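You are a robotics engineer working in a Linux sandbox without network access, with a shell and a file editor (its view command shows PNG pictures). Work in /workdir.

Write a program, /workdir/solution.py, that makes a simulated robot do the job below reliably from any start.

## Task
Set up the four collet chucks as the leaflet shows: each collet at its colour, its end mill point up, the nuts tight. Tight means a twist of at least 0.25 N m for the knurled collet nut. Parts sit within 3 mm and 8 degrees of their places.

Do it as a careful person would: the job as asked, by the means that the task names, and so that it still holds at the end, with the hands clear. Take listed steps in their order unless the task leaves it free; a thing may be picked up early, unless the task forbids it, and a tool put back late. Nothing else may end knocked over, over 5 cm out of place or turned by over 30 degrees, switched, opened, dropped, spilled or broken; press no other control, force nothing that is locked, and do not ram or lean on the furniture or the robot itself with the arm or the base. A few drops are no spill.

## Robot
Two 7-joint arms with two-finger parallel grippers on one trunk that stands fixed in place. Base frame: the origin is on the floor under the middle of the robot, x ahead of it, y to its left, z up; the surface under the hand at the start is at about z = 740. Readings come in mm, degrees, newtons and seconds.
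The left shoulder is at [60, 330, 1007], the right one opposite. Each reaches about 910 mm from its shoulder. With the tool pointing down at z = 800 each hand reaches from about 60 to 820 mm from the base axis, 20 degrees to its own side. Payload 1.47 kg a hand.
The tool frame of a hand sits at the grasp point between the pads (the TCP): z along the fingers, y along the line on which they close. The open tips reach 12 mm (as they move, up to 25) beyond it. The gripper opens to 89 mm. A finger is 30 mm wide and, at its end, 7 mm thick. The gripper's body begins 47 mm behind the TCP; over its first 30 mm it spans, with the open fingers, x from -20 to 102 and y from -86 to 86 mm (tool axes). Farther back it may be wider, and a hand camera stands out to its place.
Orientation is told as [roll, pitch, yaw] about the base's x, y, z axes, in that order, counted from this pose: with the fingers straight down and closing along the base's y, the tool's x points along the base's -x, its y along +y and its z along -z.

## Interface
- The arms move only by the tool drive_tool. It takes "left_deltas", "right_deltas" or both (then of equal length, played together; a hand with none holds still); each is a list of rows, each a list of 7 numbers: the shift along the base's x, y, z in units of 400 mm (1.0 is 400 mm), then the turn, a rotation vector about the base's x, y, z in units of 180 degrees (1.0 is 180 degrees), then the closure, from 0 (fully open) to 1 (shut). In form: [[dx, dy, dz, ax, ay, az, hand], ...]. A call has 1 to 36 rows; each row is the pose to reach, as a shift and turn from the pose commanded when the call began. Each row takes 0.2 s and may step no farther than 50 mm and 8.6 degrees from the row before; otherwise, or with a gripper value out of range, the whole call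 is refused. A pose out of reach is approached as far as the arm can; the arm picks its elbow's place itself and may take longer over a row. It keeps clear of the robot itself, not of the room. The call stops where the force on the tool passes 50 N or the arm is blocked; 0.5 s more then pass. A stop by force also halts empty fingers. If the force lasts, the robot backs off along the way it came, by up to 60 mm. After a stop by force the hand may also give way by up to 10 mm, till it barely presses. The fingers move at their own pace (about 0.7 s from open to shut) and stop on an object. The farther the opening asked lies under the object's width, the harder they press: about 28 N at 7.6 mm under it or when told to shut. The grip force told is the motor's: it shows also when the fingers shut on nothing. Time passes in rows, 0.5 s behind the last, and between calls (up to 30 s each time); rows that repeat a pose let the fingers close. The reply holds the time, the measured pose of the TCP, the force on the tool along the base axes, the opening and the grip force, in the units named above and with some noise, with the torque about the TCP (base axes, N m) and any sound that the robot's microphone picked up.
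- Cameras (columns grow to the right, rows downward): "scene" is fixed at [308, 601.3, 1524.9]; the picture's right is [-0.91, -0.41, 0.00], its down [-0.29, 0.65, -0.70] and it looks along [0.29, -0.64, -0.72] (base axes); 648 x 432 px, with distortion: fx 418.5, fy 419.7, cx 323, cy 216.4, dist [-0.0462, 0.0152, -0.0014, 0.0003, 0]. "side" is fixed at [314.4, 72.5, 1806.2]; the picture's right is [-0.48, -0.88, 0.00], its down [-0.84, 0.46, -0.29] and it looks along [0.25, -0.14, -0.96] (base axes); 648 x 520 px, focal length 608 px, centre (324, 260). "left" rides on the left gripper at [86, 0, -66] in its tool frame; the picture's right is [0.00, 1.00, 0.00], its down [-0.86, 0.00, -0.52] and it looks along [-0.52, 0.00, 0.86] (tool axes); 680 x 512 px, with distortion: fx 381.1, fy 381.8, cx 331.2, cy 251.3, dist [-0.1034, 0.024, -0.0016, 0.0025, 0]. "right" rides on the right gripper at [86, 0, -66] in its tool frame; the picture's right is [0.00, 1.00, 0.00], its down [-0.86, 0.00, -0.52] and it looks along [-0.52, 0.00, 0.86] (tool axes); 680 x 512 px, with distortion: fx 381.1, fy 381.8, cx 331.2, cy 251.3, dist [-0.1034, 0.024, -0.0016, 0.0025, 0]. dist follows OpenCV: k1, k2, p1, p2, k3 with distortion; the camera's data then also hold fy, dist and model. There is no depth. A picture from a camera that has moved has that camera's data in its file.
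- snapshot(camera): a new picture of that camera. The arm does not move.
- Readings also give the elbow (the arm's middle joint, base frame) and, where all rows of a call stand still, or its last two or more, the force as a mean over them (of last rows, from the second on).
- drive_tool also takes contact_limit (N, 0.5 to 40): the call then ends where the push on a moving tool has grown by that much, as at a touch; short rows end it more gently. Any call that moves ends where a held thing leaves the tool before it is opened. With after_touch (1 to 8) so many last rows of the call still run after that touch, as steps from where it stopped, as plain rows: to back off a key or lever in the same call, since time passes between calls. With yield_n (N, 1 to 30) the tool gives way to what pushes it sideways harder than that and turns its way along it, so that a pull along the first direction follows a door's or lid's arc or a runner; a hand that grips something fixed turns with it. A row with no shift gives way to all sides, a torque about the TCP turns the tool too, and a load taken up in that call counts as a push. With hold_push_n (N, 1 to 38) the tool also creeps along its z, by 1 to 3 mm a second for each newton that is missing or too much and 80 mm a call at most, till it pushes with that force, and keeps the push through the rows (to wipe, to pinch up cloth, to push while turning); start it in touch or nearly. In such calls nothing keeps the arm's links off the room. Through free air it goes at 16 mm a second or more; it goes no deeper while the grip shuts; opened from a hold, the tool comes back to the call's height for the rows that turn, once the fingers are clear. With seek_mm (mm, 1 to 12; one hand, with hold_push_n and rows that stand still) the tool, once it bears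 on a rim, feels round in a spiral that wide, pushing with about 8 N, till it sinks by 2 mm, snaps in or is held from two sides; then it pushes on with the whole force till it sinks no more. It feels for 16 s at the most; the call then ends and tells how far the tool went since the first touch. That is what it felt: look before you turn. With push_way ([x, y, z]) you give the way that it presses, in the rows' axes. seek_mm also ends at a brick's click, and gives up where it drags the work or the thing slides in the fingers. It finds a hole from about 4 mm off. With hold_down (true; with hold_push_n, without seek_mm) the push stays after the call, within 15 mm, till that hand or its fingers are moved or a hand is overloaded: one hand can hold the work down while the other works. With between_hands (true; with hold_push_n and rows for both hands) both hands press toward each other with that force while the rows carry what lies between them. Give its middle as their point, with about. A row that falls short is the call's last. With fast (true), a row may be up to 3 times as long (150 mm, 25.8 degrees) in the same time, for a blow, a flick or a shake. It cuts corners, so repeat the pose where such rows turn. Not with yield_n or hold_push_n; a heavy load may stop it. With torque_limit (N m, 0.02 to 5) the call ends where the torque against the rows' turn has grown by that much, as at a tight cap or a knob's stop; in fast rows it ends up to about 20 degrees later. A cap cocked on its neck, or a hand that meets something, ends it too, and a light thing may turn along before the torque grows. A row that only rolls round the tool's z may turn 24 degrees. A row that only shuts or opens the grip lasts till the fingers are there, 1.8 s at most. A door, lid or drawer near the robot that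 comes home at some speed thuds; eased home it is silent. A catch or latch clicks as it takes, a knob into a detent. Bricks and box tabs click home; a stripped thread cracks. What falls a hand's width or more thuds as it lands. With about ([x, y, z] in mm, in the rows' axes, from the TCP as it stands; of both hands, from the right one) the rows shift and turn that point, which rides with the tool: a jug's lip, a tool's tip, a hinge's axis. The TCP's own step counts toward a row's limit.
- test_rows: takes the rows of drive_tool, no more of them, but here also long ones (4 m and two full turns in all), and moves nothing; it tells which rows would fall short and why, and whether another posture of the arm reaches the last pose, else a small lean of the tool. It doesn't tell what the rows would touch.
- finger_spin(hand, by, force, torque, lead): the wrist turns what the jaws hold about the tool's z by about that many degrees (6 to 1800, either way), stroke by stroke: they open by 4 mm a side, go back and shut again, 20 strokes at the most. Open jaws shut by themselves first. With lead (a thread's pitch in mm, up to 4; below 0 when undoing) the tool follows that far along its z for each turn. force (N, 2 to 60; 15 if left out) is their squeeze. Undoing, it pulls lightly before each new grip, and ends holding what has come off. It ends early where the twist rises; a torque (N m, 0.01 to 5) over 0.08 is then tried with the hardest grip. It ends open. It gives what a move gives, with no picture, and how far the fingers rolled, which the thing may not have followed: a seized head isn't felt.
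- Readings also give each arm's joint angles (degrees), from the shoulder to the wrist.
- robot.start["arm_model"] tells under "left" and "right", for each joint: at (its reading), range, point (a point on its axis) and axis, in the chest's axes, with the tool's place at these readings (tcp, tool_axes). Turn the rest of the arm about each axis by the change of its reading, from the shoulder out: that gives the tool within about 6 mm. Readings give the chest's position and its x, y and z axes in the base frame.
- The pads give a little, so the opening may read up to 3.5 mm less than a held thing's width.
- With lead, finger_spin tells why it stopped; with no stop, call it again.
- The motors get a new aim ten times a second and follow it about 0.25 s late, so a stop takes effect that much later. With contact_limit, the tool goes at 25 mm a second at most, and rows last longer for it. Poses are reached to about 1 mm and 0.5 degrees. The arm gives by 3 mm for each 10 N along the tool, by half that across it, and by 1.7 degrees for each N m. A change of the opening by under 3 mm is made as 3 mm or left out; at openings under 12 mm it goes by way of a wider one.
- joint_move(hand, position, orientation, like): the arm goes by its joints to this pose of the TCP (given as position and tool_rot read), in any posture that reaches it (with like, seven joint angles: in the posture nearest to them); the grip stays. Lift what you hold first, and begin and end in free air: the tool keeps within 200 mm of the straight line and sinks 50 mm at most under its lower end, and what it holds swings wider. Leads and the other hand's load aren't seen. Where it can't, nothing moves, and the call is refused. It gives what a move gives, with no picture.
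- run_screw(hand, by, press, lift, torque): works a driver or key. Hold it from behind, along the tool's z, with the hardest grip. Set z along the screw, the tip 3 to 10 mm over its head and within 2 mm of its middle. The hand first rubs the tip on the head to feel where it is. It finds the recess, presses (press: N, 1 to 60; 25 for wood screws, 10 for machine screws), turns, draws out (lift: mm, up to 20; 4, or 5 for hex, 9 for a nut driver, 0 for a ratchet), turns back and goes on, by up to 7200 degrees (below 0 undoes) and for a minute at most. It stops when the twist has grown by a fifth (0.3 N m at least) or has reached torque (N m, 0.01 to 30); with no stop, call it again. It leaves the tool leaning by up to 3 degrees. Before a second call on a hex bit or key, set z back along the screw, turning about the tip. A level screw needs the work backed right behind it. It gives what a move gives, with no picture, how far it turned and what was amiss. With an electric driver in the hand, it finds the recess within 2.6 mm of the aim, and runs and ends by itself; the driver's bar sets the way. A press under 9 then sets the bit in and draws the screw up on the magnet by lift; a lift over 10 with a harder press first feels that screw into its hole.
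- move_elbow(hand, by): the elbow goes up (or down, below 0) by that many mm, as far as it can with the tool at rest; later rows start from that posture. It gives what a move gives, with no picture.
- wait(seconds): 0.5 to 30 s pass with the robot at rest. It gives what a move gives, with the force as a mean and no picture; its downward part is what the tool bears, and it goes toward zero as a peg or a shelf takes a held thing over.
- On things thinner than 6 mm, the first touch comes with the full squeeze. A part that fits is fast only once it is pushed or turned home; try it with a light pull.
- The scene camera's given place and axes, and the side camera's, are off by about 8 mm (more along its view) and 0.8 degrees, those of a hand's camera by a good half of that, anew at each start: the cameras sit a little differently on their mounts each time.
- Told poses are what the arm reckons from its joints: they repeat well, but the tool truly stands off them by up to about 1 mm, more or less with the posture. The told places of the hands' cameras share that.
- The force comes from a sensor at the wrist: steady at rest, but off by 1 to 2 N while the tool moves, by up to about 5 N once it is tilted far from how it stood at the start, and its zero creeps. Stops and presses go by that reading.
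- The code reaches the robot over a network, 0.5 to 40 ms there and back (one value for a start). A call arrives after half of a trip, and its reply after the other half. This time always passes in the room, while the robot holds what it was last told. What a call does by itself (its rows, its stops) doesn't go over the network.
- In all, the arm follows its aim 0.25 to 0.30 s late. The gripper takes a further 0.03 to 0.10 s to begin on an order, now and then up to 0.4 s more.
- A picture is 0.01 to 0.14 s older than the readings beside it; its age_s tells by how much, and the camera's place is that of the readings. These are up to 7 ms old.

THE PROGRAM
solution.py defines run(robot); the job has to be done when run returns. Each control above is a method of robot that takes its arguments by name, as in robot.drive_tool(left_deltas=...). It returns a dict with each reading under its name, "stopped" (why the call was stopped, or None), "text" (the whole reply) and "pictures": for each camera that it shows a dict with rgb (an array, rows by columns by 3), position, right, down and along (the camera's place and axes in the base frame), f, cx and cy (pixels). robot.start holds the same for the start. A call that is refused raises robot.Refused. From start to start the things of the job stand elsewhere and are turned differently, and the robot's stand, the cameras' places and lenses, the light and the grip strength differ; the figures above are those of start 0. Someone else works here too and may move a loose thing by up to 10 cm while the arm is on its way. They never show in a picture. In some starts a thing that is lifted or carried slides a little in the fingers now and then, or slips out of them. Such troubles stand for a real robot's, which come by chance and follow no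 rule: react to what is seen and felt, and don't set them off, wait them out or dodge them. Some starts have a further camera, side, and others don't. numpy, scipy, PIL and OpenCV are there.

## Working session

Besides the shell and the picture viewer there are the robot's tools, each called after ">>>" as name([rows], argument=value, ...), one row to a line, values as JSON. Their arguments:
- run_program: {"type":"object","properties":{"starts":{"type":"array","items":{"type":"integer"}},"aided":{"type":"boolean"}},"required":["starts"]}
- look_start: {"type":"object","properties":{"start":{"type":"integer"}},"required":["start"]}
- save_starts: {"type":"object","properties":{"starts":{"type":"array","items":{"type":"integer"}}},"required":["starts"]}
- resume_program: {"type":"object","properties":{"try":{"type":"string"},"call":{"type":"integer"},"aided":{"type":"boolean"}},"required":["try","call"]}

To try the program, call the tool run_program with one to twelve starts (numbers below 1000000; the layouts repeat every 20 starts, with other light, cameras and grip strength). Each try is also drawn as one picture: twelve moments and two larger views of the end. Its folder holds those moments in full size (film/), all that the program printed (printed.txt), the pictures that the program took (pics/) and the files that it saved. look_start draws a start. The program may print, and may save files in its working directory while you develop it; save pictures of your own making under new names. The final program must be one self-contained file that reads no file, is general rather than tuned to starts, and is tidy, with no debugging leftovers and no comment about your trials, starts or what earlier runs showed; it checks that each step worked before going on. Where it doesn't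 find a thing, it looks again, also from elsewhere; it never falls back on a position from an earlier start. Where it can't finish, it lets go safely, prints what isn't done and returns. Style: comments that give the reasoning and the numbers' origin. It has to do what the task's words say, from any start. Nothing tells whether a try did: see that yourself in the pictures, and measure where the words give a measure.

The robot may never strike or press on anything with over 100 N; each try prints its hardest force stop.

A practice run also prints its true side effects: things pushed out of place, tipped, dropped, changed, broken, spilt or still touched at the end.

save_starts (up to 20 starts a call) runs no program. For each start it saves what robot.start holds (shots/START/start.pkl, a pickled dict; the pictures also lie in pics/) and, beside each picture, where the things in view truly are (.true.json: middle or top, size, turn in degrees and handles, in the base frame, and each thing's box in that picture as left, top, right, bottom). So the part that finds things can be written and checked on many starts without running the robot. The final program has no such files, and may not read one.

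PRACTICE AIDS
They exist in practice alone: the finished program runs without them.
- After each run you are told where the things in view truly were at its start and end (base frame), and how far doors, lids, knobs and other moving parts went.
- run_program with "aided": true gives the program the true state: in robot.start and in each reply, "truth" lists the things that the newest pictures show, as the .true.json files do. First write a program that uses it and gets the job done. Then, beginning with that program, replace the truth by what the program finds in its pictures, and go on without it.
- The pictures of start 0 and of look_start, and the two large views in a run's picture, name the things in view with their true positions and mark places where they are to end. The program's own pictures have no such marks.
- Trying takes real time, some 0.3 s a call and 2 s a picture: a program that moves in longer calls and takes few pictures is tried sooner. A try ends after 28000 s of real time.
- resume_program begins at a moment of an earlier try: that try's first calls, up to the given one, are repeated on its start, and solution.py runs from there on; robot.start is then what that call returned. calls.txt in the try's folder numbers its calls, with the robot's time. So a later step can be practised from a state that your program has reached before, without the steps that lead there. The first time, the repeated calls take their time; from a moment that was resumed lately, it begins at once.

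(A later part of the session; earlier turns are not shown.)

```bash
cd /workdir && cat src/g_plan.py
```

```text
# ---------------------------------------------------------------- planning

# A tool pose (p, R), the place above it where the hand comes in, and the arm's posture there.
# Costs are in one currency: a millimetre of lacking clearance is worth about one.
Stance = namedtuple("Stance", "cost p R above q", defaults=(None,))

# How far over its seat a part may be let go: by then its socket guides it.
SLACK = {"chuck": 14.0, "collet": 12.0, "mill": 8.0, "nut": 6.0}
# A nut is turned with the tool upright, which at that height reaches 705 mm from its shoulder at full stretch.
COMFORT = 682.0
LEEWAY = 44.0   # the block may be drawn nearer by this much; the task allows 50 mm


class Grasp:
    """How a part sits in a hand: its foot and axis in the tool frame."""

    def __init__(self, part, foot, axis, width, opening):
        self.part, self.foot, self.axis, self.width, self.opening = part, foot, axis, width, opening

    def note(self, part, p, R):
        """Take over the pose of a part between the pads, which centre it."""
        self.foot, self.axis = (part.foot - p) @ R * [1, 0, 1], unit(part.axis @ R * [1, 0, 1])

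    def carried(self, p, R):
        return self.part.moved(p + R @ self.foot, R @ self.axis)

    def pose(self, foot, axis, closing):
        """The tool's pose with the part at this foot and axis, and the jaws closing along this direction."""
        R = frames_about(axis, closing).T @ frames_about(self.axis, LEFT)
        return foot - R @ self.foot, R

    def lean(self):
        """The angle between the fingers and the part's axis; 0 from straight over its head."""
        return math.degrees(math.acos(np.clip(-self.axis[2], -1, 1)))

    def purchase(self, hold):
        """The length of the hold's band that lies well within the pads, which are 30 by 40 mm."""
        x, _, z = (self.foot + np.arange(hold.low + 0.5, hold.high)[:, None] * self.axis).T
        tip = tip_reach(self.width)
        return float(np.sum(ramp(np.minimum(15 - np.abs(x), np.minimum(tip - z, z - tip + 40)), 0.5, 2.5)))


def strain(q):
    """Cost of a posture: a swung elbow, a stretched arm, a twisted or straight wrist."""
    return 0.05 * abs(q[2]) + 0.2 * max(65 - q[3], 0) + 0.02 * abs(q[4]) + 0.1 * max(40 - abs(q[5]), 0) + 0.02 * max(abs(q[6]) - 60, 0)


class Room:
    """What the arms keep clear of: the bench's surfaces, and a cloud of points on all that stands on it."""

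    FAR = 40.0   # gaps beyond this aren't measured

    def __init__(self, bench, without=None):
        self.bench = bench
        leaflet = (bench.grid + UP * (TABLE + bench.leaflet[..., None]))[:, ::3][bench.leaflet[:, ::3] > 0]
        self.cloud = np.vstack([leaflet, *(fixture.rims() for fixture in bench.fixtures.values()),
                                *(part.surface() for part in bench.parts if part is not without)])

    def near(self, points, reach=FAR):
        high = self.cloud[self.cloud[:, 2] > points[:, 2].min() - reach]
        return high[np.all((high > points.min(0) - reach) & (high < points.max(0) + reach), axis=1)]

    def wall_gap(self, points):
        """A wall may stand at either end of the bench, with a window frame 30 mm proud of it higher up."""
        return np.min(np.minimum(points[:, 1] - self.bench.low[1], self.bench.high[1] - points[:, 1]) - 30 * ramp(points[:, 2], 900, 950))

    def floor_gap(self, points):
        return np.min(points[:, 2] - self.bench.support(points))

    def hand_gap(self, p, R, opening, cloud=None):
        low, high, corners = hand_boxes(opening)
        corners = corners.reshape(-1, 3) @ R.T + p
        local = ((self.near(corners) if cloud is None else cloud) - p) @ R
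        return min(np.maximum(low[:, None] - local, local - high[:, None]).max(axis=2).min(initial=self.FAR), self.wall_gap(corners))

    def hand_floor_gap(self, p, R, opening):
        return self.floor_gap(hand_boxes(opening)[2].reshape(-1, 3) @ R.T + p)

    def way_gap(self, p, R, way, opening):
        """The hand's least gap on its way in to a pose."""
        return min(self.hand_gap(p + way * rise, R, opening) for rise in (0, 8, 18, 30, 45, 65))

    def part_gap(self, part):
        return -part.depth_of(self.near(part.surface())).max(initial=-self.FAR)

    def link_gap(self, arm, q):
        links = arm.links(q)
        near = self.near(links, self.FAR + LINK_RADIUS)
        gap = np.linalg.norm(near - links[:, None], axis=2).min(initial=self.FAR + LINK_RADIUS)
        return min(gap - 15, self.floor_gap(links) - 15, self.wall_gap(links) - 12) - LINK_RADIUS

    def tool_gap(self, arm, p, R):
        """The gap of the hand as it is now, with its load, at this pose."""
        opening = round(arm.width)
        gap = min(self.hand_gap(p, R, opening), self.hand_floor_gap(p, R, opening))
        if arm.grasp:
            load = arm.grasp.carried(p, R)
            gap = min(gap, self.part_gap(load), self.floor_gap(load.surface()))
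        return gap

    def best_stance(self, arm, stances, suits=None):
        """The cheapest of the stances, with the strain of the arm counted in; None if the arm can take none."""
        best = None
        for stance in sorted(stances, key=lambda stance: stance.cost):
            if best and stance.cost > best.cost - 0.5:
                break
            for q in arm.postures(stance.above, stance.R):
                low = arm.posture(stance.p, stance.R, q)
                gap = -1 if low is None else min(self.link_gap(arm, q), self.link_gap(arm, low))
                if gap > 0 and (not suits or suits(stance, low)):
                    cost = stance.cost + max(strain(q), strain(low)) + 0.15 * max(20 - gap, 0) + 0.005 * np.abs(q - arm.q).max()
                    if not best or cost < best.cost:
                        best = stance._replace(cost=cost, q=q)
                    if gap > 10:
                        break
        return best

    def perches(self, arm, p, R, q):
        """Stances over a pose, from which the arm may swing away: higher and higher, and nearer the shoulder where need be."""
        inward, found = unit(flat(arm.shoulder - p)), []
        for rise in (0, 25, 50, 80, 120, 170, 230):
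            for pull in (0, 0.4, 0.8):
                above = p + rise * (UP + pull * inward)
                high = arm.posture(above, R, q)
                if high is not None and self.link_gap(arm, high) > min(self.link_gap(arm, q), 0) - 5:
                    gaps = [self.tool_gap(arm, p + (above - p) * share, R) for share in np.linspace(0, 1, 2 + rise // 15)]
                    if min(gaps) > min(gaps[0], 10) - 3:
                        found.append(Stance(rise + 20 * max(24 - gaps[-1], 0), p, R, above, high))
                    break
        return found or [Stance(0, p, R, p, q)]

    def swing_clear(self, arm, a, b):
        """Whether the arm stays clear going straight from one set of joint angles to another."""
        sweep = np.abs(b - a) @ [12, 12, 7, 9, 4, 5, 2]   # about how many mm each joint's degree moves the hand
        gaps = np.array([(self.tool_gap(arm, *arm.forward(q)[:2]), self.link_gap(arm, q)) for q in (a, b)])
        least = np.minimum(gaps.min(axis=0) - 3, [18, -3])
        return all(self.tool_gap(arm, *arm.forward(q)[:2]) > least[0] and self.link_gap(arm, q) > least[1]
                   for q in np.linspace(a, b, 3 + int(sweep / 30))[1:-1])

    def routes(self, arm, goal):
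        """Clear ways to a stance, the lowest first: a perch to rise to, the postures to swing through, a perch to come down from."""
        pairs = sorted(itertools.product(self.perches(arm, arm.p, arm.R, arm.q), self.perches(arm, goal.above, goal.R, goal.q)),
                       key=lambda pair: pair[0].cost + pair[1].cost)
        for start, end in pairs:
            if self.swing_clear(arm, start.q, end.q):
                yield start, [end.q], end
        # Else by way of a posture drawn at random, farther and farther off the straight way.
        rng = np.random.default_rng(0)
        for spread in np.linspace(8, 40, 150):
            start, end = pairs[rng.integers(len(pairs))]
            via = np.clip((start.q + end.q) / 2 + spread * rng.normal(size=7), arm.limits[:, 0] + 15, arm.limits[:, 1] - 15)
            if via[3] > 45 and self.tool_gap(arm, *arm.forward(via)[:2]) > 24 and self.link_gap(arm, via) > 0 \
                    and self.swing_clear(arm, start.q, via) and self.swing_clear(arm, via, end.q):
                yield start, [via, end.q], end

    def lookout(self, arm, target, distance, side, slant):
        """A stance whose camera looks at the target, from slant degrees off the vertical toward the bearing side.
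        Where that can't be, the camera comes nearer to the middle of the arm's range."""
        wish = target + distance * (math.cos(math.radians(slant)) * UP + math.sin(math.radians(slant)) * heading(side))
        easy = np.array([500, 0.6 * arm.shoulder[1], 1040])
        for pull in (0, 0.12, 0.25, 0.4, 0.6, 0.8):
            eye, stances = wish + pull * (easy - wish), []
            for roll in range(-150, 181, 30):
                R = frames_about(unit(target - eye), heading(side - 90 + roll)).T @ CAMERA_AXES.T
                p = eye - R @ CAMERA_PLACE
                if R[2, 2] < -0.4 and self.tool_gap(arm, p, R) > 25:
                    stances.append(Stance(0.07 * abs(roll), p, R, p))
            stance = self.best_stance(arm, stances)
            if stance:
                return stance
        return None

    def grasps(self, part, lean):
        """Ways to take a part with the fingers at this angle to its axis (above 0: the camera toward its head),
        as stances, each with its grasp. The room is one without that part."""
        sin, cos = math.sin(math.radians(lean)), math.cos(math.radians(lean))
        axis, beyond = np.array([sin, 0, -cos]), np.array([math.copysign(1, sin) * cos, 0, abs(sin)])
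        surface, (first, second, _), found = part.surface(), frames_about(part.axis, UP), []
        for rank, hold in enumerate(part.shape.holds):
            # The finger's corner goes as far as the hold allows, and a slanting finger crosses the axis.
            station = hold.lowest + 15 * abs(sin) if abs(lean) <= 90 else hold.highest - 15 * abs(sin)
            foot = tip_reach(hold.width) * UP - station * axis - 12 * abs(sin) * beyond
            for angle in np.radians(np.arange(0, 360, 15)):
                p, R = Grasp(part, foot, axis, 0, 0).pose(part.foot, part.axis, math.cos(angle) * first + math.sin(angle) * second)
                if R[2, 2] > -0.55 or abs(R[2, 1]) > 0.55:   # from above, with the jaws about level
                    continue
                way = unit(UP - R[2, 1] * R[:, 1])
                # Only a thin end mill needs the tips right down on the bench.
                lack = max((0.5 if hold.width < 15 else 2.5) - self.hand_floor_gap(p, R, hold.width), 0) / way[2]
                for rise, spare in itertools.product((lack, lack + 3, lack + 7), (20, 11)):
                    at, grasp = p + rise * way, Grasp(part, None, None, hold.width, hold.width + spare)
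                    grasp.note(part, at, R)
                    purchase = grasp.purchase(hold)
                    if purchase < 3.5 or self.hand_gap(at, R, hold.width, surface) < -2:
                        break
                    if self.hand_floor_gap(at, R, grasp.opening) < 0.3:
                        continue
                    gap = min(self.way_gap(at, R, way, grasp.opening), self.hand_gap(at, R, hold.width) + 2,
                              *(self.hand_gap(at + way * up, R, grasp.opening, surface) + 3 for up in (0, 15, 30)))
                    if gap > 1.5:
                        cost = 8 * rank + max(8 - purchase, 0) + 1.5 * max(7 - gap, 0) + 2 * (spare < 20) + 12 * abs(R[2, 1])
                        found.append((Stance(cost, at, R, at + 50 * way), grasp))
                        if gap > 5:
                            break
        return found

    def fittings(self, grasp, socket):
        """Stances in which a grasp puts its part on its seat."""
        kind, block = grasp.part.shape.kind, self.bench.fixtures["block"]
        top = max([block.top + KEY_HEIGHT] + [part.at(part.shape.length)[2] for part in self.bench.fitted(socket)])
        stances = []
        for angle in range(0, 360, 15):
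            p, R = grasp.pose(self.bench.seat(kind, socket), UP, heading(block.pose[2] + angle))
            loose = p + SLACK[kind] * UP
            gap = min(self.way_gap(loose, R, UP, grasp.opening), self.hand_floor_gap(loose, R, grasp.width),
                      self.hand_gap(loose, R, grasp.width) + 8)
            if gap > 3 and R[2, 2] < 0.1:
                stances.append(Stance(max(12 - gap, 0), p, R, p + (top + 18 - SEATS[kind]) * UP))
        return stances

    def free_spots(self):
        """Places of bare mat that both arms reach easily, the roomiest first."""
        bench = self.bench
        taken = ~bench.inside(bench.grid) | ~ndimage.binary_closing(bench.mat, np.ones((21, 21))) | (bench.support(bench.grid + UP * 900) > TABLE)
        taken[bench.cell(self.cloud)] = True
        room = ndimage.distance_transform_edt(~taken) * bench.CELL
        merit = np.minimum(room, 110) - 0.15 * np.linalg.norm(bench.grid - [400, 0, 0], axis=-1)
        spots = []
        for _ in range(4):
            spots.append(bench.grid[np.unravel_index(merit.argmax(), merit.shape)] + UP * TABLE)
            merit[np.linalg.norm(flat(spots[-1]) - bench.grid, axis=-1) < 70] = -np.inf
        return spots

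    def set_downs(self, arm, grasp):
        """Stances that leave a grasp's part on the bench: standing if the grasp allows, else lying with its head to the arm."""
        shape, stances = grasp.part.shape, []
        for rank, spot in enumerate(self.free_spots()):
            attitudes = [(0, UP, heading(angle)) for angle in range(0, 360, 30) if shape.kind != "mill"]
            for angle in (0, -45, 45, -90, 90):
                head = heading(bearing(arm.shoulder - spot) + angle)
                attitudes += [(8 + 0.04 * abs(angle), head, np.cross(head, UP) * sign) for sign in (1, -1)]
            for cost, axis, closing in attitudes:
                part = grasp.part.moved(spot + shape.rest_height(axis) * UP - axis * shape.length / 2, axis)
                p, R = grasp.pose(part.foot, axis, closing)
                if R[2, 2] < -0.55 and self.hand_floor_gap(p, R, grasp.width) > -3 \
                        and min(self.way_gap(p, R, UP, grasp.opening), self.part_gap(part)) > 12:
                    stances.append(Stance(cost + rank, p, R, p + 40 * UP))
        return stances

    def set_downs_anyhow(self, grasp):
        """Stances with the fingers straight down in which they or their load just touch the bench."""
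        stances = []
        for spot, yaw in itertools.product(self.free_spots(), range(0, 360, 45)):
            R = tool_axes(yaw)
            p = spot + max(-grasp.carried(np.zeros(3), R).surface()[:, 2].min(), tip_reach(grasp.width)) * UP
            stances.append(Stance(self.FAR - self.way_gap(p, R, UP, grasp.opening), p, R, p + 40 * UP))
        return stances

    def block_goals(self, arms, home):
        """Poses near its home to which the block can be dragged to bring its sockets nearer, the best first."""
        block = self.bench.fixtures["block"]
        others = [part.surface() for part in self.bench.parts if part.socket is None]
        others += [fixture.rims() for fixture in self.bench.fixtures.values() if fixture is not block]
        others = np.vstack([*others, self.bench.grid[self.bench.leaflet > 0][::5]])

        def gap(pose):
            local = np.abs((others - [*pose[:2], 0]) @ turn(UP * pose[2]))
            plate = block.place(box_corners((-BLOCK_PLATE[0], -BLOCK_PLATE[1], 0), (*BLOCK_PLATE[:2], 0)), pose)
            return min(np.max(local[:, :2] - BLOCK_PLATE[:2], axis=1).min(), plate[:, 0].min() - self.bench.low[0])

        moves = np.array([(*(length * heading(angle))[:2], yaw) for length in (LEEWAY / 2, 0.75 * LEEWAY, LEEWAY)
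                          for angle in range(90, 271, 10) for yaw in range(-20, 21, 5)])
        least, now, goals = min(gap(block.pose) - 1.5, 8), stretch(block, block.pose, arms), []
        for pose in home + moves:
            reach, move = stretch(block, pose, arms), pose - block.pose
            if reach < now - 4 and all(gap(block.pose + move * share) > least for share in np.linspace(0.1, 1, 6)):
                goals.append((max(reach, COMFORT - 25) + 0.1 * np.linalg.norm(move[:2]) + 1.5 * abs(move[2]) + max(25 - gap(pose), 0), pose))
        return [pose for _, pose in sorted(goals, key=lambda goal: goal[0])]

    def block_hold(self, arm, goal):
        """A stance with the jaws across the block's body, from which the arm can drag it to the goal."""
        block, stances = self.bench.fixtures["block"], []
        for station, flip, lean in itertools.product(range(-120, 121, 40), (0, 180), (0, 25, 45)):
            R = tool_axes(block.pose[2] + flip, lean)
            p = block.place([station, 0, -22])
            gap = min(self.way_gap(p, R, UP, FULL_OPENING), self.hand_floor_gap(p, R, 70))
            if gap > 3:
                stances.append(Stance(0.04 * abs(station) + 0.1 * lean + max(8 - gap, 0), p, R, p + 90 * UP))

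        def suits(stance, q):
            for p, R in dragged(block, stance.p, stance.R, goal, 6):
                turned, q = q[6], arm.posture(p, R, q)
                if q is None or abs(q[6] - turned) > 90 or self.link_gap(arm, q) < 0 or others.hand_gap(p, R, FULL_OPENING) < 5:
                    return False
            return True

        others = Room(self.bench)
        others.cloud = others.cloud[np.any(np.abs(block.local(others.cloud)[:, :2]) > np.add(BLOCK_PLATE[:2], 1), axis=1)]
        return self.best_stance(arm, stances, suits)


def stretch(block, pose, arms):
    """With the block at this pose: how far its least handy socket is from the nearer shoulder."""
    return max(min(np.linalg.norm(flat(block.place([x, 0, 0], pose) - arm.shoulder)) for arm in arms) for x in SOCKETS)


def dragged(block, p, R, goal, count):
    """The poses of a tool that holds the block on its way to the goal."""
    held = block.local(p)
    return [(block.place(held, pose), turn(UP * (pose[2] - block.pose[2])) @ R) for pose in np.linspace(block.pose, goal, count + 1)[1:]]
```

```bash
cd /workdir && sed -n 1,260p src/h_job.py
```

```text
# ---------------------------------------------------------------- the job

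TIGHT = 0.5            # N m, twice what the task asks
THREAD_PITCH = 1.5
NUT_ON_THREAD = 854.0  # the foot of a nut that is set on and not yet turned
# The push (N) at which a part counts as touching; the sensor errs by up to 2 N on the move.
TOUCH = {"chuck": 6.0, "collet": 4.0, "mill": 3.0, "nut": 4.0}


class Job:
    def __init__(self, robot):
        self.robot, self.bench = robot, Bench()
        self.arms = [Arm(robot, "left"), Arm(robot, "right")]
        self.parked, self.calibrated, self.tight = set(), set(), set()
        self.block_home = None
        self.stale = True   # whether the bench has to be looked over before the next step

    # ------------------------------------------------------------ getting about

    def go(self, arm, stance, opening=None):
        """Bring the hand to where it comes in for a stance, with the other arm out of the way."""
        for other in self.arms:
            if other is not arm and other not in self.parked:
                self.park(other)
        self.travel(arm, stance, opening)

    def travel(self, arm, stance, opening=None):
        self.parked.discard(arm)
        for _ in range(3):
            start, postures, end = next(Room(self.bench).routes(arm, stance), (None, None, None))
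            if not start:
                break
            if np.linalg.norm(start.above - arm.p) > 5:
                arm.move(start.above)
            try:
                for q in postures:
                    arm.swing(q)
            except self.robot.Refused:
                stance = stance._replace(q=next(itertools.islice(arm.postures(stance.above, stance.R), 1, None), stance.q))
                continue
            if np.linalg.norm(end.above - stance.above) > 5 or opening not in (None, arm.opening):
                arm.move(stance.above, stance.R, opening)
            return
        raise Trouble(f"the {arm.side} arm finds no clear way")

    def park(self, arm):
        """High up in front of its own shoulder."""
        p = arm.shoulder * [0, 1, 0] + [330, 0, 1070]
        poses = [Stance(0, p + inward * arm.sense * LEFT, tool_axes(180), p + inward * arm.sense * LEFT) for inward in (0, 50)]
        self.travel(arm, Room(self.bench).best_stance(arm, poses))
        self.parked.add(arm)

    def shoot(self, arm):
        picture = self.robot.snapshot(camera=arm.side)["pictures"][arm.side]
        return View(picture, arm.mount, hand_boxes(round(arm.width))[2] @ arm.R.T + arm.p)

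    def look(self, arm, sights):
        """Views of (target, distance, side, slant) sights; a side counts from the direction away from the shoulder."""
        views = []
        for target, distance, side, slant in sights:
            stance = Room(self.bench).lookout(arm, target, distance, bearing(target - arm.shoulder) + side, slant)
            if stance:
                self.go(arm, stance, None if arm.grasp else FULL_OPENING)
                views.append(self.shoot(arm))
        return views

    def nearest_arm(self, point):
        return min(self.arms, key=lambda arm: np.linalg.norm(arm.shoulder - point))

    # ------------------------------------------------------------ finding things

    def sweep(self, slant=0):
        """Views of the whole bench from 320 mm, each arm taking its own half."""
        places = ((450, 50), (640, 60), (650, 240), (650, 420), (600, 540), (450, 420), (450, 230))
        return [view for arm in sorted(self.arms, key=lambda arm: arm in self.parked)
                for view in self.look(arm, [(np.array([x, -arm.sense * y, TABLE]), 320, 0, slant) for x, y in places])]

    def calibrate(self, arm):
        """Find how the arm's camera sits on its mount, from the block's edges as seen from five sides."""
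        offset = self.bench.fixtures["block"].place([0, 0, 0]) - arm.shoulder
        target = at_height(arm.shoulder + offset * min(1, 620 / np.linalg.norm(flat(offset))), FIXTURES["block"][2])
        views = self.look(arm, [(target, distance, side, slant) for distance, side, slant in
                                ((230, -120, 26), (230, -60, 0), (260, 0, 30), (230, 60, 0), (230, 120, 26))])
        if len(views) < 4:
            raise Trouble(f"the {arm.side} camera can't get round the block")
        self.bench.locate("block", views)
        self.bench.veil(views)
        if self.bench.fixtures["block"].calibrate(views) < 0.5:
            arm.mount[:] = 0
            raise Trouble(f"the block's edges aren't clear to the {arm.side} camera")
        self.bench.follow_block()
        self.calibrated.add(arm)

    def survey(self, slant=0):
        """Look over the whole bench, and find the fixtures and the loose parts."""
        bench, views = self.bench, self.sweep(slant)
        for name in FIXTURES:
            bench.locate(name, views)
        if not bench.mat.any():
            bench.measure(views)
        if "block" not in bench.fixtures:
            raise Trouble("the setting block isn't in view")
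        if len(self.calibrated) < len(self.arms):
            for arm in sorted(self.arms, key=lambda arm: arm in self.parked):
                self.calibrate(arm)
            for name in FIXTURES:
                bench.locate(name, views)
        if "tray" in bench.fixtures and sum(part.shape.kind == "mill" for part in bench.fitted()) < 4:
            # From straight above, a standing end mill is a mere dot.
            middle = bench.fixtures["tray"].place([0, 0, 15])
            views += self.look(self.nearest_arm(middle), [(middle, 230, side, 30) for side in (-70, 70, 180)])
        bench.take_stock(views)

    def inspect(self, part):
        """Find out from three sides how a stray part lies, and whether it is there at all."""
        bench, spot = self.bench, part.middle()
        views = self.look(self.nearest_arm(spot), [(spot, 190, side, 28) for side in (-110, 0, 110)])
        bench.parts.remove(part)
        known = list(bench.parts)
        bench.take_stock(views, near=spot)
        found = [new for new in bench.parts if new not in known and new.score > 0.42]
        for new in found:
            new.sure = True
        bench.parts = known + found
        if not any(new.name == part.name for new in found):
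            bench.ghosts.append(part)

    # ------------------------------------------------------------ the block

    def bring_block(self):
        """Draw the block nearer if a socket is beyond both arms. It slides in the jaws on the way, so this may take a few goes."""
        block = self.bench.fixtures["block"]
        if self.block_home is None:
            self.block_home = block.pose
        for _ in range(5):
            if stretch(block, block.pose, self.arms) < COMFORT:
                return
            room = Room(self.bench)
            holds = ((goal, [(stance.cost + (arm in self.parked), arm, stance) for arm in self.arms
                             for stance in [room.block_hold(arm, goal)] if stance])
                     for goal in room.block_goals(self.arms, self.block_home)[:6])
            goal, choices = next(((goal, choices) for goal, choices in holds if choices), (None, None))
            if not choices:
                return
            self.drag(*min(choices, key=lambda choice: choice[0])[1:], goal)
            block = self.bench.fixtures["block"]

    def drag(self, arm, stance, goal):
        block = self.bench.fixtures["block"]
        self.go(arm, stance, FULL_OPENING)
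        self.check(block, [self.shoot(arm)])
        arm.move(stance.p + 45 * UP)
        self.close_on(arm, stance.p, 2 * block.width)
        start = arm.p
        held = block.local(start)
        length = np.linalg.norm(block.place(held, goal) - start) + 2 * abs(goal[2] - block.pose[2])
        arm.drive(dragged(block, arm.aim_p, arm.aim_R, goal, 2 + int(length / 6)))
        # The arm gives under the drag, so it is asked for the rest once more, and then relaxed before it lets go.
        arm.drive(arm.line(arm.aim_p + flat(block.place(held, goal) - arm.p), step=6))
        arm.drive(arm.line(arm.p, arm.R))
        block.pose = goal
        arm.move(opening=FULL_OPENING)
        arm.move(arm.aim_p + 90 * UP)
        if self.bench.locate("block", self.look(arm, [(block.place([0, 0, 0]), 250, side, 20) for side in (-100, 100)])) < 0.5:
            raise Trouble("the block isn't seen after the drag")

    def check(self, fixture, views, others=()):
        """Make sure that a fixture still stands where it did. False if the views can't tell."""
        self.bench.veil(views, others)
        share = self.bench.track(fixture, views)
        if share == 0:
            raise Trouble(f"the {fixture.name} isn't where it was")
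        return share is not None

    # ------------------------------------------------------------ taking a part

    def plan(self, part, socket):
        """The best arm, stance and grasp to take a part: such that it can be fitted to the socket,
        or, with no socket given, such that it can be set down on the bench in a better way."""
        room, best, endings = Room(self.bench, part), None, {}

        def ending(arm, grasp):
            key = (arm, *np.round(grasp.foot / 3), round(10 * grasp.axis[0]), round(10 * grasp.axis[2]), grasp.opening)
            if key not in endings:
                endings[key] = room.best_stance(arm, room.set_downs(arm, grasp) if socket is None else room.fittings(grasp, socket))
            return endings[key]

        leans = range(-165, 181, 15) if socket is None else range(-90, 91, 15)
        if part.name == "chuck" and socket is not None and self.stands_in(part, socket):
            leans = [0]   # only an upright hand can turn it onto its keys
        for lean in sorted(leans, key=abs):
            # Fingers along the axis hold best, and the camera sees more from the head's side.
            penalty = (0.02 if socket is None else 0.12) * abs(lean) + 2 * (lean < 0)
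            if best and penalty > best[0]:
                continue
            options = room.grasps(part, lean)
            grasps = {id(stance.p): grasp for stance, grasp in options}
            for arm in self.arms:
                stance = room.best_stance(arm, [stance for stance, _ in options], lambda stance, _: ending(arm, grasps[id(stance.p)]))
                if stance:
                    grasp = grasps[id(stance.p)]
                    cost = penalty + stance.cost + ending(arm, grasp).cost
                    if not best or cost < best[0]:
                        best = (cost, arm, stance, grasp)
        return best and best[1:]

    def close_on(self, arm, p, width, grounded=False):
        """Come down to p and shut the jaws on something of this width; grounded, with the tips just off the bench."""
        came_from = arm.aim_p
        touched = arm.feel(p - 4 * UP * grounded, 3.5)
        if np.linalg.norm(arm.p - p) < 4:
            if touched:
                arm.move(arm.p + 0.6 * UP)
            arm.grip(0)
            # The pads give a little, but the end mills differ by only 2 mm.
            if -(0.9 if width < 15 else 3.5) < arm.width - width < (0.9 if width < 15 else 1.5):
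                return
            found = arm.width
            arm.grip(min(max(width, found) + 12, FULL_OPENING))
            arm.move(came_from)
            raise Misfit(f"the {arm.side} hand found {found:.1f} mm in place of {width:.1f}")
        arm.move(came_from)
        raise Trouble(f"the {arm.side} hand met something on its way in")

    def take(self, arm, stance, grasp):
        bench, part = self.bench, grasp.part
        self.go(arm, stance, grasp.opening)
        # A last look: someone may have moved the part, and the arm's small errors show from here.
        views, planned, holder = [self.shoot(arm)], part.foot, bench.holder(part)
        if holder:
            self.check(holder, views)
        bench.veil(views)
        # One view doesn't show where an end mill is along its length.
        directions = [unit(flat(stance.R[:, 1]))] if part.shape.kind == "mill" else [AHEAD, LEFT]
        if bench.slide(part, views, 4.5, directions) < 0.24:
            raise Trouble(f"the {part.name} isn't where it was")
        shift = part.foot - planned
        arm.move(stance.above + shift, stance.R)
        grounded = Room(bench).hand_floor_gap(stance.p, stance.R, grasp.width) < 2
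        try:
            self.close_on(arm, stance.p + shift, grasp.width, grounded)
        except Misfit:
            bench.ghosts.append(part)
            raise
        grasp.note(part, arm.p, arm.R)
        bench.parts.remove(part)
        arm.grasp = grasp
        out = bench.way_out(part)
        if out.any():
            arm.move(arm.aim_p + out + 2 * UP, step=8)
        arm.move(arm.aim_p + (30 + (HOLE_DEPTH.get((holder.name, part.shape.kind), 0) if holder else 0)) * UP, step=12)
        if abs(arm.width - grasp.width) > 4:
            arm.grasp = None
            raise Trouble(f"the {part.name} didn't stay in the {arm.side} hand")

    def check_hold(self, arm, view):
        """A part may have slid or swung between the pads. One view is no finer than the grasp's own record,
        so that stands unless the picture clearly speaks against it."""
        view.hide_behind([])
```

```bash
cd /workdir && sed -n 260,500p src/h_job.py
```

```text
        view.hide_behind([])
        part = arm.grasp.carried(arm.p, arm.R)
        across, closing, along = arm.R.T
        pads = arm.p + along * (tip_reach(arm.grasp.width) - 10)
        moves = np.array(list(itertools.product((0, -3, 3), (0, -2, -4, -6, -9, -12, 3), range(-24, 25, 3))), float)
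        tilts = np.array([turn(closing * angle) for angle in moves[:, 2]])
        feet, axes = pads + moves[:, :2] @ [across, UP] + tilts @ (part.foot - pads), tilts @ part.axis
        best = np.argmax(part.shape.rate([view], feet, axes, 2.0) - np.abs(moves) @ [0.01, 0.004, 0.003])
        slid = part.moved(feet[best], axes[best])
        slid.fit([view], (3, 2, 1.5), np.array([[*across / 4, 0, 0, 0], [*UP, 0, 0, 0], [0, 0, 0, *closing]]), pads)
        before, after = part.shape.rate([view], np.array([part.foot, slid.foot]), np.array([part.axis, slid.axis]), 1.0)
        if after > before + 0.1:
            arm.grasp.note(slid, arm.p, arm.R)
        return before, after

    def let_go(self, arm):
        """Open the jaws round a part that rests on something, and draw the hand up. Gives the part."""
        part = arm.grasp.carried(arm.p, arm.R)
        opening, arm.grasp = arm.grasp.opening, None
        arm.grip(opening)
        arm.move(arm.aim_p + 50 * UP)
        return part

    def set_down(self, arm):
        """Leave what the hand holds on a free spot of the bench."""
        room = Room(self.bench)
        stance = room.best_stance(arm, room.set_downs(arm, arm.grasp)) or room.best_stance(arm, room.set_downs_anyhow(arm.grasp))
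        if not stance:
            raise Trouble(f"there is no place to set the {arm.grasp.part.name} down")
        self.go(arm, stance)
        arm.feel(stance.p - 12 * UP, TOUCH[arm.grasp.part.shape.kind])
        self.bench.parts.append(self.let_go(arm))

    # ------------------------------------------------------------ fitting a part

    def proud(self, arm):
        """How far the held part stands over its seat."""
        return arm.grasp.carried(arm.p, arm.R).foot[2] - SEATS[arm.grasp.part.shape.kind]

    def lower(self, arm, socket, stance):
        """Line the held part up over its socket and lower it till it touches. True if it went in."""
        bench, block, kind = self.bench, self.bench.fixtures["block"], arm.grasp.part.shape.kind
        view = self.shoot(arm)
        self.check_hold(arm, view)
        if not self.check(block, [view], [arm.grasp.carried(arm.p, arm.R)]):
            self.check(block, self.look(arm, [(block.socket(socket), 260, 0, 20)]), [arm.grasp.carried(arm.p, arm.R)])
            self.go(arm, stance)
        p, R = arm.grasp.pose(bench.seat(kind, socket), UP, stance.R[:, 1])
        above = p + stance.above - stance.p
        arm.move(above, R)
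        arm.feel(p - 3 * UP, TOUCH[kind])
        if self.proud(arm) > self.guided(kind):   # on a rim: feel round for the hole
            arm.drive([(arm.aim_p, arm.aim_R)] * 3, hold_push_n=5, seek_mm=4, push_way=[0, 0, -1])
        if self.proud(arm) < self.guided(kind):
            return True
        arm.move(at_height(arm.aim_p, above[2]))
        return False

    @staticmethod
    def guided(kind):
        return SLACK[kind] + 1

    def find_keys(self, arm):
        """A chuck that rests on the keys is turned under a light push till its slots drop over them."""
        sense = -np.sign(arm.q[6] or 1) * np.sign(arm.forward(arm.q)[3][6, 2])   # the way the wrist has most room
        for _ in range(2):
            arm.drive(arm.line(R=turn(UP * sense * 93) @ arm.aim_R, angle=2.6), hold_push_n=5, torque_limit=0.25)
            if self.proud(arm) < 4:
                break
        # Ease off the key's flank, so that it can sink all the way.
        arm.drive(arm.line(R=turn(UP * sense * -2) @ arm.aim_R, angle=0.7) + [(arm.aim_p, turn(UP * sense * -2) @ arm.aim_R)] * 3, hold_push_n=6)

    def height_seen(self, arm, part, socket, expected=0.0):
        """How far over its seat the part is seen to stand in the socket; None if it isn't there.
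        Unless all looks right from where the hand is, two slanting views decide."""
        bench, block, kind = self.bench, self.bench.fixtures["block"], part.shape.kind
        across = block.pose[2] + 90 - bearing(block.socket(socket) - arm.shoulder)
        sights = [(bench.seat(kind, socket) + 0.8 * part.shape.length * UP, 190, across + side, 45) for side in (0, 180)]
        for closely in (False, True):
            views = self.look(arm, sights) if closely else [self.shoot(arm)]
            part.foot, part.axis = bench.seat(kind, socket), UP
            self.check(block, views, [part])
            bench.veil(views, but=part)
            part.foot = bench.seat(kind, socket) + 4.5 * UP
            mark = bench.slide(part, views, 7.5, [UP])
            height = part.foot[2] - SEATS[kind]
            if mark > 0.27 and abs(height - expected) < 2:
                break
        return height if mark > 0.2 else None

    def put_in(self, arm, socket):
        bench, room, kind = self.bench, Room(self.bench), arm.grasp.part.shape.kind
        stance = room.best_stance(arm, room.fittings(arm.grasp, socket))
        if not stance:
            raise Trouble(f"the {arm.side} arm can't bring the {kind} to its socket")
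        self.go(arm, stance)
        if not any(self.lower(arm, socket, stance) for _ in range(3)):
            raise Trouble(f"the {kind} doesn't go into the {COLOURS[socket]} socket")
        if kind == "chuck" and arm.grasp.lean() < 8 and self.proud(arm) > 2:
            self.find_keys(arm)
        expected = max(self.proud(arm), 0) if kind == "chuck" else (NUT_ON_THREAD - SEATS["nut"]) * (kind == "nut")
        part = self.let_go(arm)
        bench.parts.append(part)
        height = self.height_seen(arm, part, socket, expected)
        if height is None:
            raise Trouble(f"the {kind} isn't seen in the {COLOURS[socket]} socket")
        part.sure = True
        if height < 3 + expected * (kind == "nut"):   # else it is taken and put in once more
            part.socket, part.foot = socket, bench.seat(kind, socket)

    def tighten(self, socket):
        """Run a nut down its thread until the wrist feels the twist."""
        bench, block = self.bench, self.bench.fixtures["block"]
        nut = next(part for part in bench.fitted(socket) if part.name == "nut")
        hold, room, stances = nut.shape.holds[0], Room(bench, nut), []
        opening = hold.width + 16
        for angle in range(0, 360, 15):
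            p, R = at_height(block.socket(socket), NUT_ON_THREAD + hold.lowest + tip_reach(hold.width)), tool_axes(block.pose[2] + angle)
            # The strokes roll the hand to and fro, past the neighbours.
            gap = min(room.way_gap(p, turn(UP * roll) @ R, UP, opening) for roll in range(-60, 61, 20))
            stances.append(Stance(max(10 - gap, 0), p, R, p + 50 * UP))
        choices = [(stance.cost + 3 * (arm in self.parked), arm, stance) for arm in self.arms
                   for stance in [room.best_stance(arm, stances, lambda _, q: abs(q[6]) < 110)] if stance]
        if not choices:
            raise Trouble(f"no arm reaches the {COLOURS[socket]} nut")
        _, arm, stance = min(choices, key=lambda choice: choice[0])
        self.go(arm, stance, opening)
        self.check(block, [self.shoot(arm)])
        p = at_height(block.socket(socket), stance.p[2])
        arm.move(p + 45 * UP, stance.R)
        self.close_on(arm, p, hold.width)
        stop = None
        for _ in range(4):   # the thread takes some 1250 degrees, and one call gives about 1000
            stop = arm.spin(by=1800, force=25, torque=TIGHT, lead=THREAD_PITCH)["stopped"]
            if stop:
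                break
        arm.move(arm.aim_p + 50 * UP)
        height = self.height_seen(arm, nut, socket)
        if stop and "torque asked" in stop and height is not None and height < 2:
            nut.foot = bench.seat("nut", socket)
            self.tight.add(socket)
            return
        if stop and height is not None:   # tight before it was down, so it is crossed and has to come off again
            self.go(arm, stance, opening)
            self.close_on(arm, p, hold.width)
            arm.spin(by=-1400, force=40, lead=-THREAD_PITCH)
            arm.grip(opening)
            arm.move(arm.aim_p + 50 * UP)
        nut.socket = None
        raise Trouble(f"the {COLOURS[socket]} nut didn't come down tight")

    # ------------------------------------------------------------ the steps

    def has(self, kind, socket):
        return any(part.shape.kind == kind for part in self.bench.fitted(socket))

    def stands_in(self, part, socket):
        return part.axis[2] > 0.9 and np.linalg.norm(part.foot - self.bench.seat(part.shape.kind, socket)) < 15

    def advance(self, kind, socket):
        """Take one step toward having a part of this kind fitted in the socket."""
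        bench, name = self.bench, part_name(kind, socket)
        if self.has(kind, socket):
            self.tighten(socket)
            return
        # One that already stands in this socket comes first, then those that are easy to take.
        loose = sorted((part for part in bench.parts if part.name == name and part.socket is None),
                       key=lambda part: (not self.stands_in(part, socket), not part.sure, -part.axis[2]))
        if not loose:
            raise Trouble(f"no {name} is in view")
        for part in loose:
            if not part.sure:
                self.inspect(part)
                return
            plan = self.plan(part, socket)
            if plan:
                self.take(*plan)
                self.put_in(plan[0], socket)
                return
        for part in loose:
            plan = self.plan(part, None)
            if plan:
                self.take(*plan)
                self.set_down(plan[0])
                return
        raise Trouble(f"no hand gets at the {name}")

    def regroup(self, slant):
        """Start afresh from what can be seen, with empty hands."""
        for arm in self.arms:
            if arm.grasp:
                self.set_down(arm)
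        self.survey(slant)
        self.bring_block()

    def done(self, kind, socket):
        return socket in self.tight if kind == "nut" else self.has(kind, socket)

    def work_on(self, kind, socket):
        """Carry one of the leaflet's steps through, looking afresh after every mishap. False if it has to be given up."""
        mishaps = 0
        for _ in range(16):
            try:
                if self.stale:
                    self.regroup(slant=25 * (mishaps // 2 % 2))
                    self.stale = False
                self.advance(kind, socket)
            except (Trouble, self.robot.Refused) as trouble:
                print(f"{kind} for the {COLOURS[socket]} socket: {trouble}; looking again")
                mishaps, self.stale = mishaps + 1, True
            if self.done(kind, socket) or mishaps > 6:
                break
        return self.done(kind, socket)

    def withdraw(self):
        """Leave the bench with empty hands."""
        for arm in self.arms:
            try:
                if arm.grasp:
                    self.set_down(arm)
                if arm not in self.parked:
                    self.park(arm)
            except (Trouble, self.robot.Refused) as trouble:
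                print(f"while withdrawing: {trouble}")

    def run(self):
        left_undone = {}
        for kind, socket in itertools.product(KINDS, range(4)):
            if socket not in left_undone and not self.work_on(kind, socket):
                left_undone[socket] = kind
        self.withdraw()
        for socket, kind in left_undone.items():
            print(f"Not done: the {COLOURS[socket]} chuck, from its {kind} on.")
        if not left_undone:
            print("All four chucks are set up.")


def run(robot):
    Job(robot).run()
```

```bash
cd /workdir && cat src/f_bench.py
```

```text
# ---------------------------------------------------------------- the bench and all that is on it

KINDS = ("chuck", "collet", "mill", "nut")   # in the leaflet's order
# Height of each part's foot when it is fitted, and how deep it stands in a fixture's holes.
SEATS = {"chuck": 754.0, "collet": 833.0, "mill": 833.0, "nut": 850.0}
HOLE_DEPTH = {("tray", "collet"): 10, ("tray", "mill"): 10, ("rack", "chuck"): 48, ("block", "chuck"): 48}
TRAY_COLUMNS, TRAY_ROWS, RACK_PITCH = (-102, -34, 34, 102), {"mill": 62, "collet": 2, "nut": 64}, 40


def part_name(kind, socket):
    return f"{COLOURS[socket]} {kind}" if kind in ("collet", "mill") else kind


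class Bench:
    CELL = 4.0

    def __init__(self):
        self.shapes = make_shapes()
        self.fixtures, self.parts, self.ghosts = {}, [], []
        self.grid = area_grid(self.CELL)
        self.low, self.high = np.array([250.0, -515.0]), np.array([950.0, 515.0])   # cautious bounds till it is measured
        self.mat = np.zeros(self.grid.shape[:2], bool)
        self.leaflet = np.zeros(self.grid.shape[:2], np.float32)

    def cell(self, points):
        index = np.round((points[..., :2] - AREA[0]) / self.CELL).astype(int)
        return tuple(np.clip(index[..., k], 0, self.mat.shape[k] - 1) for k in (0, 1))

    def inside(self, points, margin=0.0):
        return np.all((points[..., :2] > self.low + margin) & (points[..., :2] < self.high - margin), axis=-1)

    def measure(self, views):
        """The bench reaches as far as its green mat. The leaflet is the large pale patch on it."""
        self.veil(views)
        plane = self.grid + UP * TABLE
        mat, pale, count = np.zeros((3, *self.mat.shape))
        for view in views:
            pixels = view.project(plane)
            seen = view.shows(plane, pixels)
            mat, count = mat + seen * view.pick(view.likeness("mat"), pixels), count + seen
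            pale = np.maximum(pale, seen * view.pick(view.likeness("bright"), pixels))
        self.mat = mat > 150 * np.maximum(count, 1)
        wide = ndimage.binary_opening(self.mat, np.ones((9, 9)))
        if wide.sum() < 10000:
            raise Trouble("the bench isn't in view")
        inside = self.grid[np.ix_(wide.sum(axis=1) > 60, wide.sum(axis=0) > 15)][..., :2]
        self.low, self.high = inside[0, 0], np.array([self.high[0], inside[-1, -1, 1]])   # its back is out of reach
        paper = ndimage.binary_closing((pale > 100) & ~self.mat & self.inside(self.grid), np.ones((5, 5)))
        paper = ndimage.binary_dilation(ndimage.binary_opening(paper, np.ones((9, 25))), np.ones((9, 9)))
        # It leans back from its lower edge by 20 degrees or more, and is about 300 mm high.
        behind = np.cumsum(np.maximum.accumulate(paper, axis=0), axis=0) * self.CELL
        self.leaflet = np.minimum(behind / math.tan(math.radians(20)), 320).astype(np.float32)

    def locate(self, name, views):
        """Find a fixture, where it was or anywhere else; gives the share of its edges that was found."""
        guesses = [guess for guess in (self.fixtures.get(name), find_fixture(name, views)) if guess]
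        if not guesses:
            return 0.0
        for view in views:
            view.hide_behind([])
        shares = [guess.fit(views, (10, 6, 3, 2)) for guess in guesses]
        self.fixtures[name] = guesses[int(np.argmax(shares))]
        self.follow_block()
        return max(shares)

    def support(self, points, kind=None, upright=False):
        """Height of what lies under each point; an upright part may stand deeper, in a hole."""
        level = np.full(points.shape[:-1], TABLE)
        for name, fixture in self.fixtures.items():
            local = np.abs(fixture.local(points))
            over = (local[..., 0] < fixture.length) & (local[..., 1] < fixture.width)
            if name == "block":
                level[(local[..., 0] < BLOCK_PLATE[0]) & (local[..., 1] < BLOCK_PLATE[1])] = BLOCK_PLATE[2]
            if name == "rack":   # open underneath
                over &= points[..., 2] > fixture.top - 25
            level = np.where(over, fixture.top - HOLE_DEPTH.get((name, kind), 0) * upright, level)
        return level

    def holder(self, part):
        """The fixture that a part stands in or lies on, if any."""
        for fixture in self.fixtures.values():
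            x, y, z = fixture.local(part.middle())
            if abs(x) < fixture.length and abs(y) < fixture.width and z > -10:
                return fixture
        return None

    def way_out(self, part):
        """The level shift along its axis that brings a lying part out from under the rack's top."""
        rack, points = self.fixtures.get("rack"), part.surface()
        if not rack or self.holder(part) or abs(part.axis[2]) > 0.7:
            return np.zeros(3)
        shifts = (distance * sign * unit(flat(part.axis)) for distance in range(0, 200, 5) for sign in (1, -1))
        return next((shift for shift in shifts if not np.all(np.abs(rack.local(points + shift)[:, :2]) < [rack.length + 5, rack.width + 5], axis=1).any()),
                    np.zeros(3))

    def track(self, fixture, views):
        """Correct a fixture's pose, and that of all it carries, from close by. Gives the share of its edges that
        was found where it should be, or None if too little of it is in view."""
        points = fixture.place(fixture.edges[:, :3])
        if sum(view.shows(points).sum() for view in views) < 35:
            return None
        before, riders = fixture.pose, [(part, fixture.local(part.foot)) for part in self.parts if self.holder(part) is fixture]
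        share = fixture.fit(views, (8, 5, 3, 2), 1.0)
        if share < 0.4 or np.abs(fixture.place(fixture.edges[:, :3]) - points).max() > 7:
            fixture.pose = before
            return 0.0
        for part, local in riders:
            part.foot = fixture.place(local)
        return share

    def fitted(self, socket=None):
        return [part for part in self.parts if part.socket is not None and socket in (None, part.socket)]

    def seat(self, kind, socket):
        return at_height(self.fixtures["block"].socket(socket), SEATS[kind])

    def follow_block(self):
        for part in self.fitted():
            part.foot = at_height(self.seat(part.shape.kind, part.socket), part.foot[2])

    def missing(self):
        return Counter(part_name(kind, socket) for kind in KINDS for socket in range(4)) - Counter(part.name for part in self.parts)

    def veil(self, views, others=(), but=None):
        """Tell the views what is hidden in them: by the fixtures' tops, the fitted parts but one, and these others."""
        solids = [fixture.corners() for fixture in self.fixtures.values()]
        for part in [*(part for part in self.fitted() if part is not but), *others]:
            points = part.surface()
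            # A chuck is far from convex, so it goes in as its nose and its flange.
            solids += [points[part.shape.radius_at((points - part.foot) @ part.axis) > 20], points[(points - part.foot) @ part.axis > 66]] \
                if part.shape.kind == "chuck" else [points]
        for view in views:
            view.hide_behind(solids)

    def unexplained(self, view, with_block):
        """The view's cover, widened by all that is known: what lies beyond the bench, the leaflet, the parts, the block."""
        bare = np.uint8(255) * (self.inside(self.grid, 6) & (self.leaflet == 0))
        bare = cv2.warpPerspective(bare, view.plane(AREA[0], TABLE, self.CELL), view.free.shape[::-1], flags=cv2.INTER_NEAREST)
        known = [part.surface() for part in self.parts]
        if with_block:
            block = self.fixtures["block"]
            for a, b, top in ((block.length, block.width, block.top), BLOCK_PLATE):
                known.append(block.place(box_corners((-a - 2, -b - 2, TABLE - block.top), (a + 2, b + 2, top + 2 - block.top))))
        for points in known:
            view.paint(bare, points, 0)
        return np.maximum(view.cover, 255 - bare)

    def rate(self, shape, views, feet, axes, blur=1.0):
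        """A mark for each pose of a loose part, about 0.5 to 1 for a true one: sunk into something it loses much, afloat a little."""
        middles, upright = feet + axes * shape.length / 2, np.abs(axes[:, 2]) > 0.96
        under = middles[:, 2] - shape.rest_height(axes)
        gap = under - self.support(middles, shape.kind, upright)
        afloat = np.minimum(np.abs(gap), np.abs(under - self.support(middles)))
        return shape.rate(views, feet, axes, blur) - 0.02 * np.maximum(-gap - 3, 0) - 0.005 * np.clip(afloat - 3, 0, 30)

    def judge(self, part, views):
        part.score = float(self.rate(part.shape, views, part.foot[None], part.axis[None])[0])
        return part.score

    def slide(self, part, views, reach, directions=(AHEAD, LEFT)):
        """Shift a part along these directions, by up to reach, to where it matches the views best; gives its mark there."""
        directions = np.array(directions)
        shifts = np.array(list(itertools.product(np.arange(-reach, reach + 0.1, 1.5), repeat=len(directions)))) @ directions
        marks = part.shape.rate(views, part.foot + shifts, np.tile(part.axis, (len(shifts), 1)), 2.0)
        part.foot = part.foot + shifts[np.argmax(marks - 0.004 * np.linalg.norm(shifts, axis=1))]
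        part.fit(views, (3, 2, 1.5), np.c_[3.3 * directions, 0 * directions])
        return float(part.shape.rate(views, part.foot[None], part.axis[None], 1.0)[0])

    def search(self, name, views, spot, height):
        """The likeliest pose of a part whose axis, at this height over its foot, passes the spot.
        Guesses at every attitude climb side by side, and the weaker ones drop out round by round."""
        shape, rng = self.shapes[name], np.random.default_rng(0)
        z = np.linspace(-0.99, 0.99, 60)
        axes = np.vstack([ring(z, np.sqrt(1 - z * z), 2.4 * np.arange(60)), ring(0, 1, np.radians(np.arange(0, 360, 6))), [UP] * 10, [-UP] * 6])
        points = np.tile(spot, (len(axes), 1))
        resting = self.support(spot) + shape.rest_height(axes) + (height - shape.length / 2) * axes[:, 2]
        points[::2, 2] = resting[::2]
        lever = max(height, shape.length - height, 25)
        for tries, shift, tilt, blur, keep in ((10, 4, 0, 3.0, 36), (20, 3, 3, 3.0, 16), (32, 1.8, 1.8, 1.0, 8), (40, 1, 1, 1.0, 3)):
            noise = rng.normal(size=(len(axes), tries, 7))
            noise[:, 0] = 0
            new_axes = unit(axes[:, None] + noise[..., :3] * tilt / lever)
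            new_points = points[:, None] + shift * (noise[..., 3:6] + noise[..., 6:] * axes[:, None] * lever / 35)
            score = self.rate(shape, views, (new_points - height * new_axes).reshape(-1, 3), new_axes.reshape(-1, 3), blur).reshape(-1, tries)
            kept = np.argsort(-score.max(axis=1))[:keep]
            axes, points = (array[kept, score.argmax(axis=1)[kept]] for array in (new_axes, new_points))
        parts = [Part(name, shape, point - height * axis, axis) for point, axis in zip(points, axes)]
        for part in parts:
            part.fit(views, (3, 2, 1.5))
        return self.settled(max(parts, key=lambda part: self.judge(part, views)), views)

    def settled(self, part, views):
        """Pictures leave a short part's tilt loose; if standing squarely on its support fits about as well, it does that."""
        if abs(part.axis[2]) < 0.8:
            return part
        axis, middle = UP * np.sign(part.axis[2]), part.middle()
        levels = {float(self.support(middle)), float(self.support(middle, part.shape.kind, True))}
        standing = [part.moved(at_height(middle, level + part.shape.length * (axis[2] < 0)), axis) for level in levels]
        for guess in standing:
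            self.slide(guess, views, 6)
        best = max(standing, key=lambda guess: self.judge(guess, views))
        return best if best.score > part.score - 0.06 else part

    def stored(self, name, views):
        """Guesses for a part standing where such parts are kept."""
        shape, guesses = self.shapes[name], []
        if shape.kind == "chuck":
            holder, holes = "rack", itertools.product((-RACK_PITCH, RACK_PITCH), repeat=2)
        else:   # the tray's outline doesn't tell which way round it stands
            holder, holes = "tray", itertools.product(TRAY_COLUMNS, (-TRAY_ROWS[shape.kind], TRAY_ROWS[shape.kind]))
        for x, y in holes if holder in self.fixtures else ():
            part = Part(name, shape, self.fixtures[holder].place([x, y, -HOLE_DEPTH.get((holder, shape.kind), 0)]), UP)
            good = best_views(views, part.at(0.7 * shape.length))
            if good:
                part.score, part.sure = self.slide(part, good, 3), True
                guesses.append(part)
        return guesses

    def strays(self, views, low, high, with_block, count):
        """Guesses for the missing parts, from the clearest few patches of their markers that nothing known explains."""
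        covers, volumes, guesses = [self.unexplained(view, with_block) for view in views], {}, []
        for name, number in self.missing().items():
            for colour, height, radius in self.shapes[name].markers:
                if colour not in volumes:
                    volumes[colour] = colour_volume(views, covers, colour, low, high)
                spots = marker_spots(volumes[colour], radius, low)
                spots = spots[(self.leaflet[self.cell(spots + 10 * AHEAD)] == 0) & (spots[:, 2] > self.support(spots) + 1)]
                for spot in spots[:count + number - 1]:
                    good = best_views(views, spot)
                    if good:
                        guesses.append(self.search(name, good, spot, height))
        return guesses

    def adopt(self, guesses, least):
        """Take the best guesses as the missing parts, if they reach the least mark and are in no other's place."""
        # A stray chuck shows the slots that its outline lacks, which costs it some of its mark. What once proved false counts less.
        marks = [guess.score + 0.12 * (guess.name == "chuck" and not guess.sure)
                 - 0.2 * sum(ghost.name == guess.name and ghost.overlaps(guess) for ghost in self.ghosts) for guess in guesses]
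        for mark, guess in sorted(zip(marks, guesses), key=lambda pair: -pair[0]):
            if mark > least and self.missing()[guess.name] and self.inside(guess.middle()) \
                    and not any(guess.overlaps(part) for part in self.parts):
                self.parts.append(guess)

    def take_stock(self, views, near=None, reach=60.0):
        """Forget the loose parts that the views show (near a place, if one is given), and find all missing ones afresh."""
        self.veil(views)
        low, high = self.low, self.high
        if near is not None:
            low, high = np.maximum(low, near[:2] - reach), np.minimum(high, near[:2] + reach)
        else:
            self.parts = [part for part in self.parts if part.socket is not None or len(best_views(views, part.middle())) < 2]
        stored = [guess for name in self.missing() for guess in self.stored(name, views)]
        self.adopt([guess for guess in stored if np.all((guess.foot[:2] > low) & (guess.foot[:2] < high))], 0.3)   # an empty hole gets 0.2
        # What is clear is taken first, as each part found makes the fainter ones stand out.
        guesses = []
        for with_block, count, least in ((True, 4, 0.6), (True, 6, 0.5), (False, 6, 0.25)):
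            if self.missing():
                guesses += self.strays(views, low, high, with_block, count if near is None else 2)
                self.adopt(guesses, least)
```

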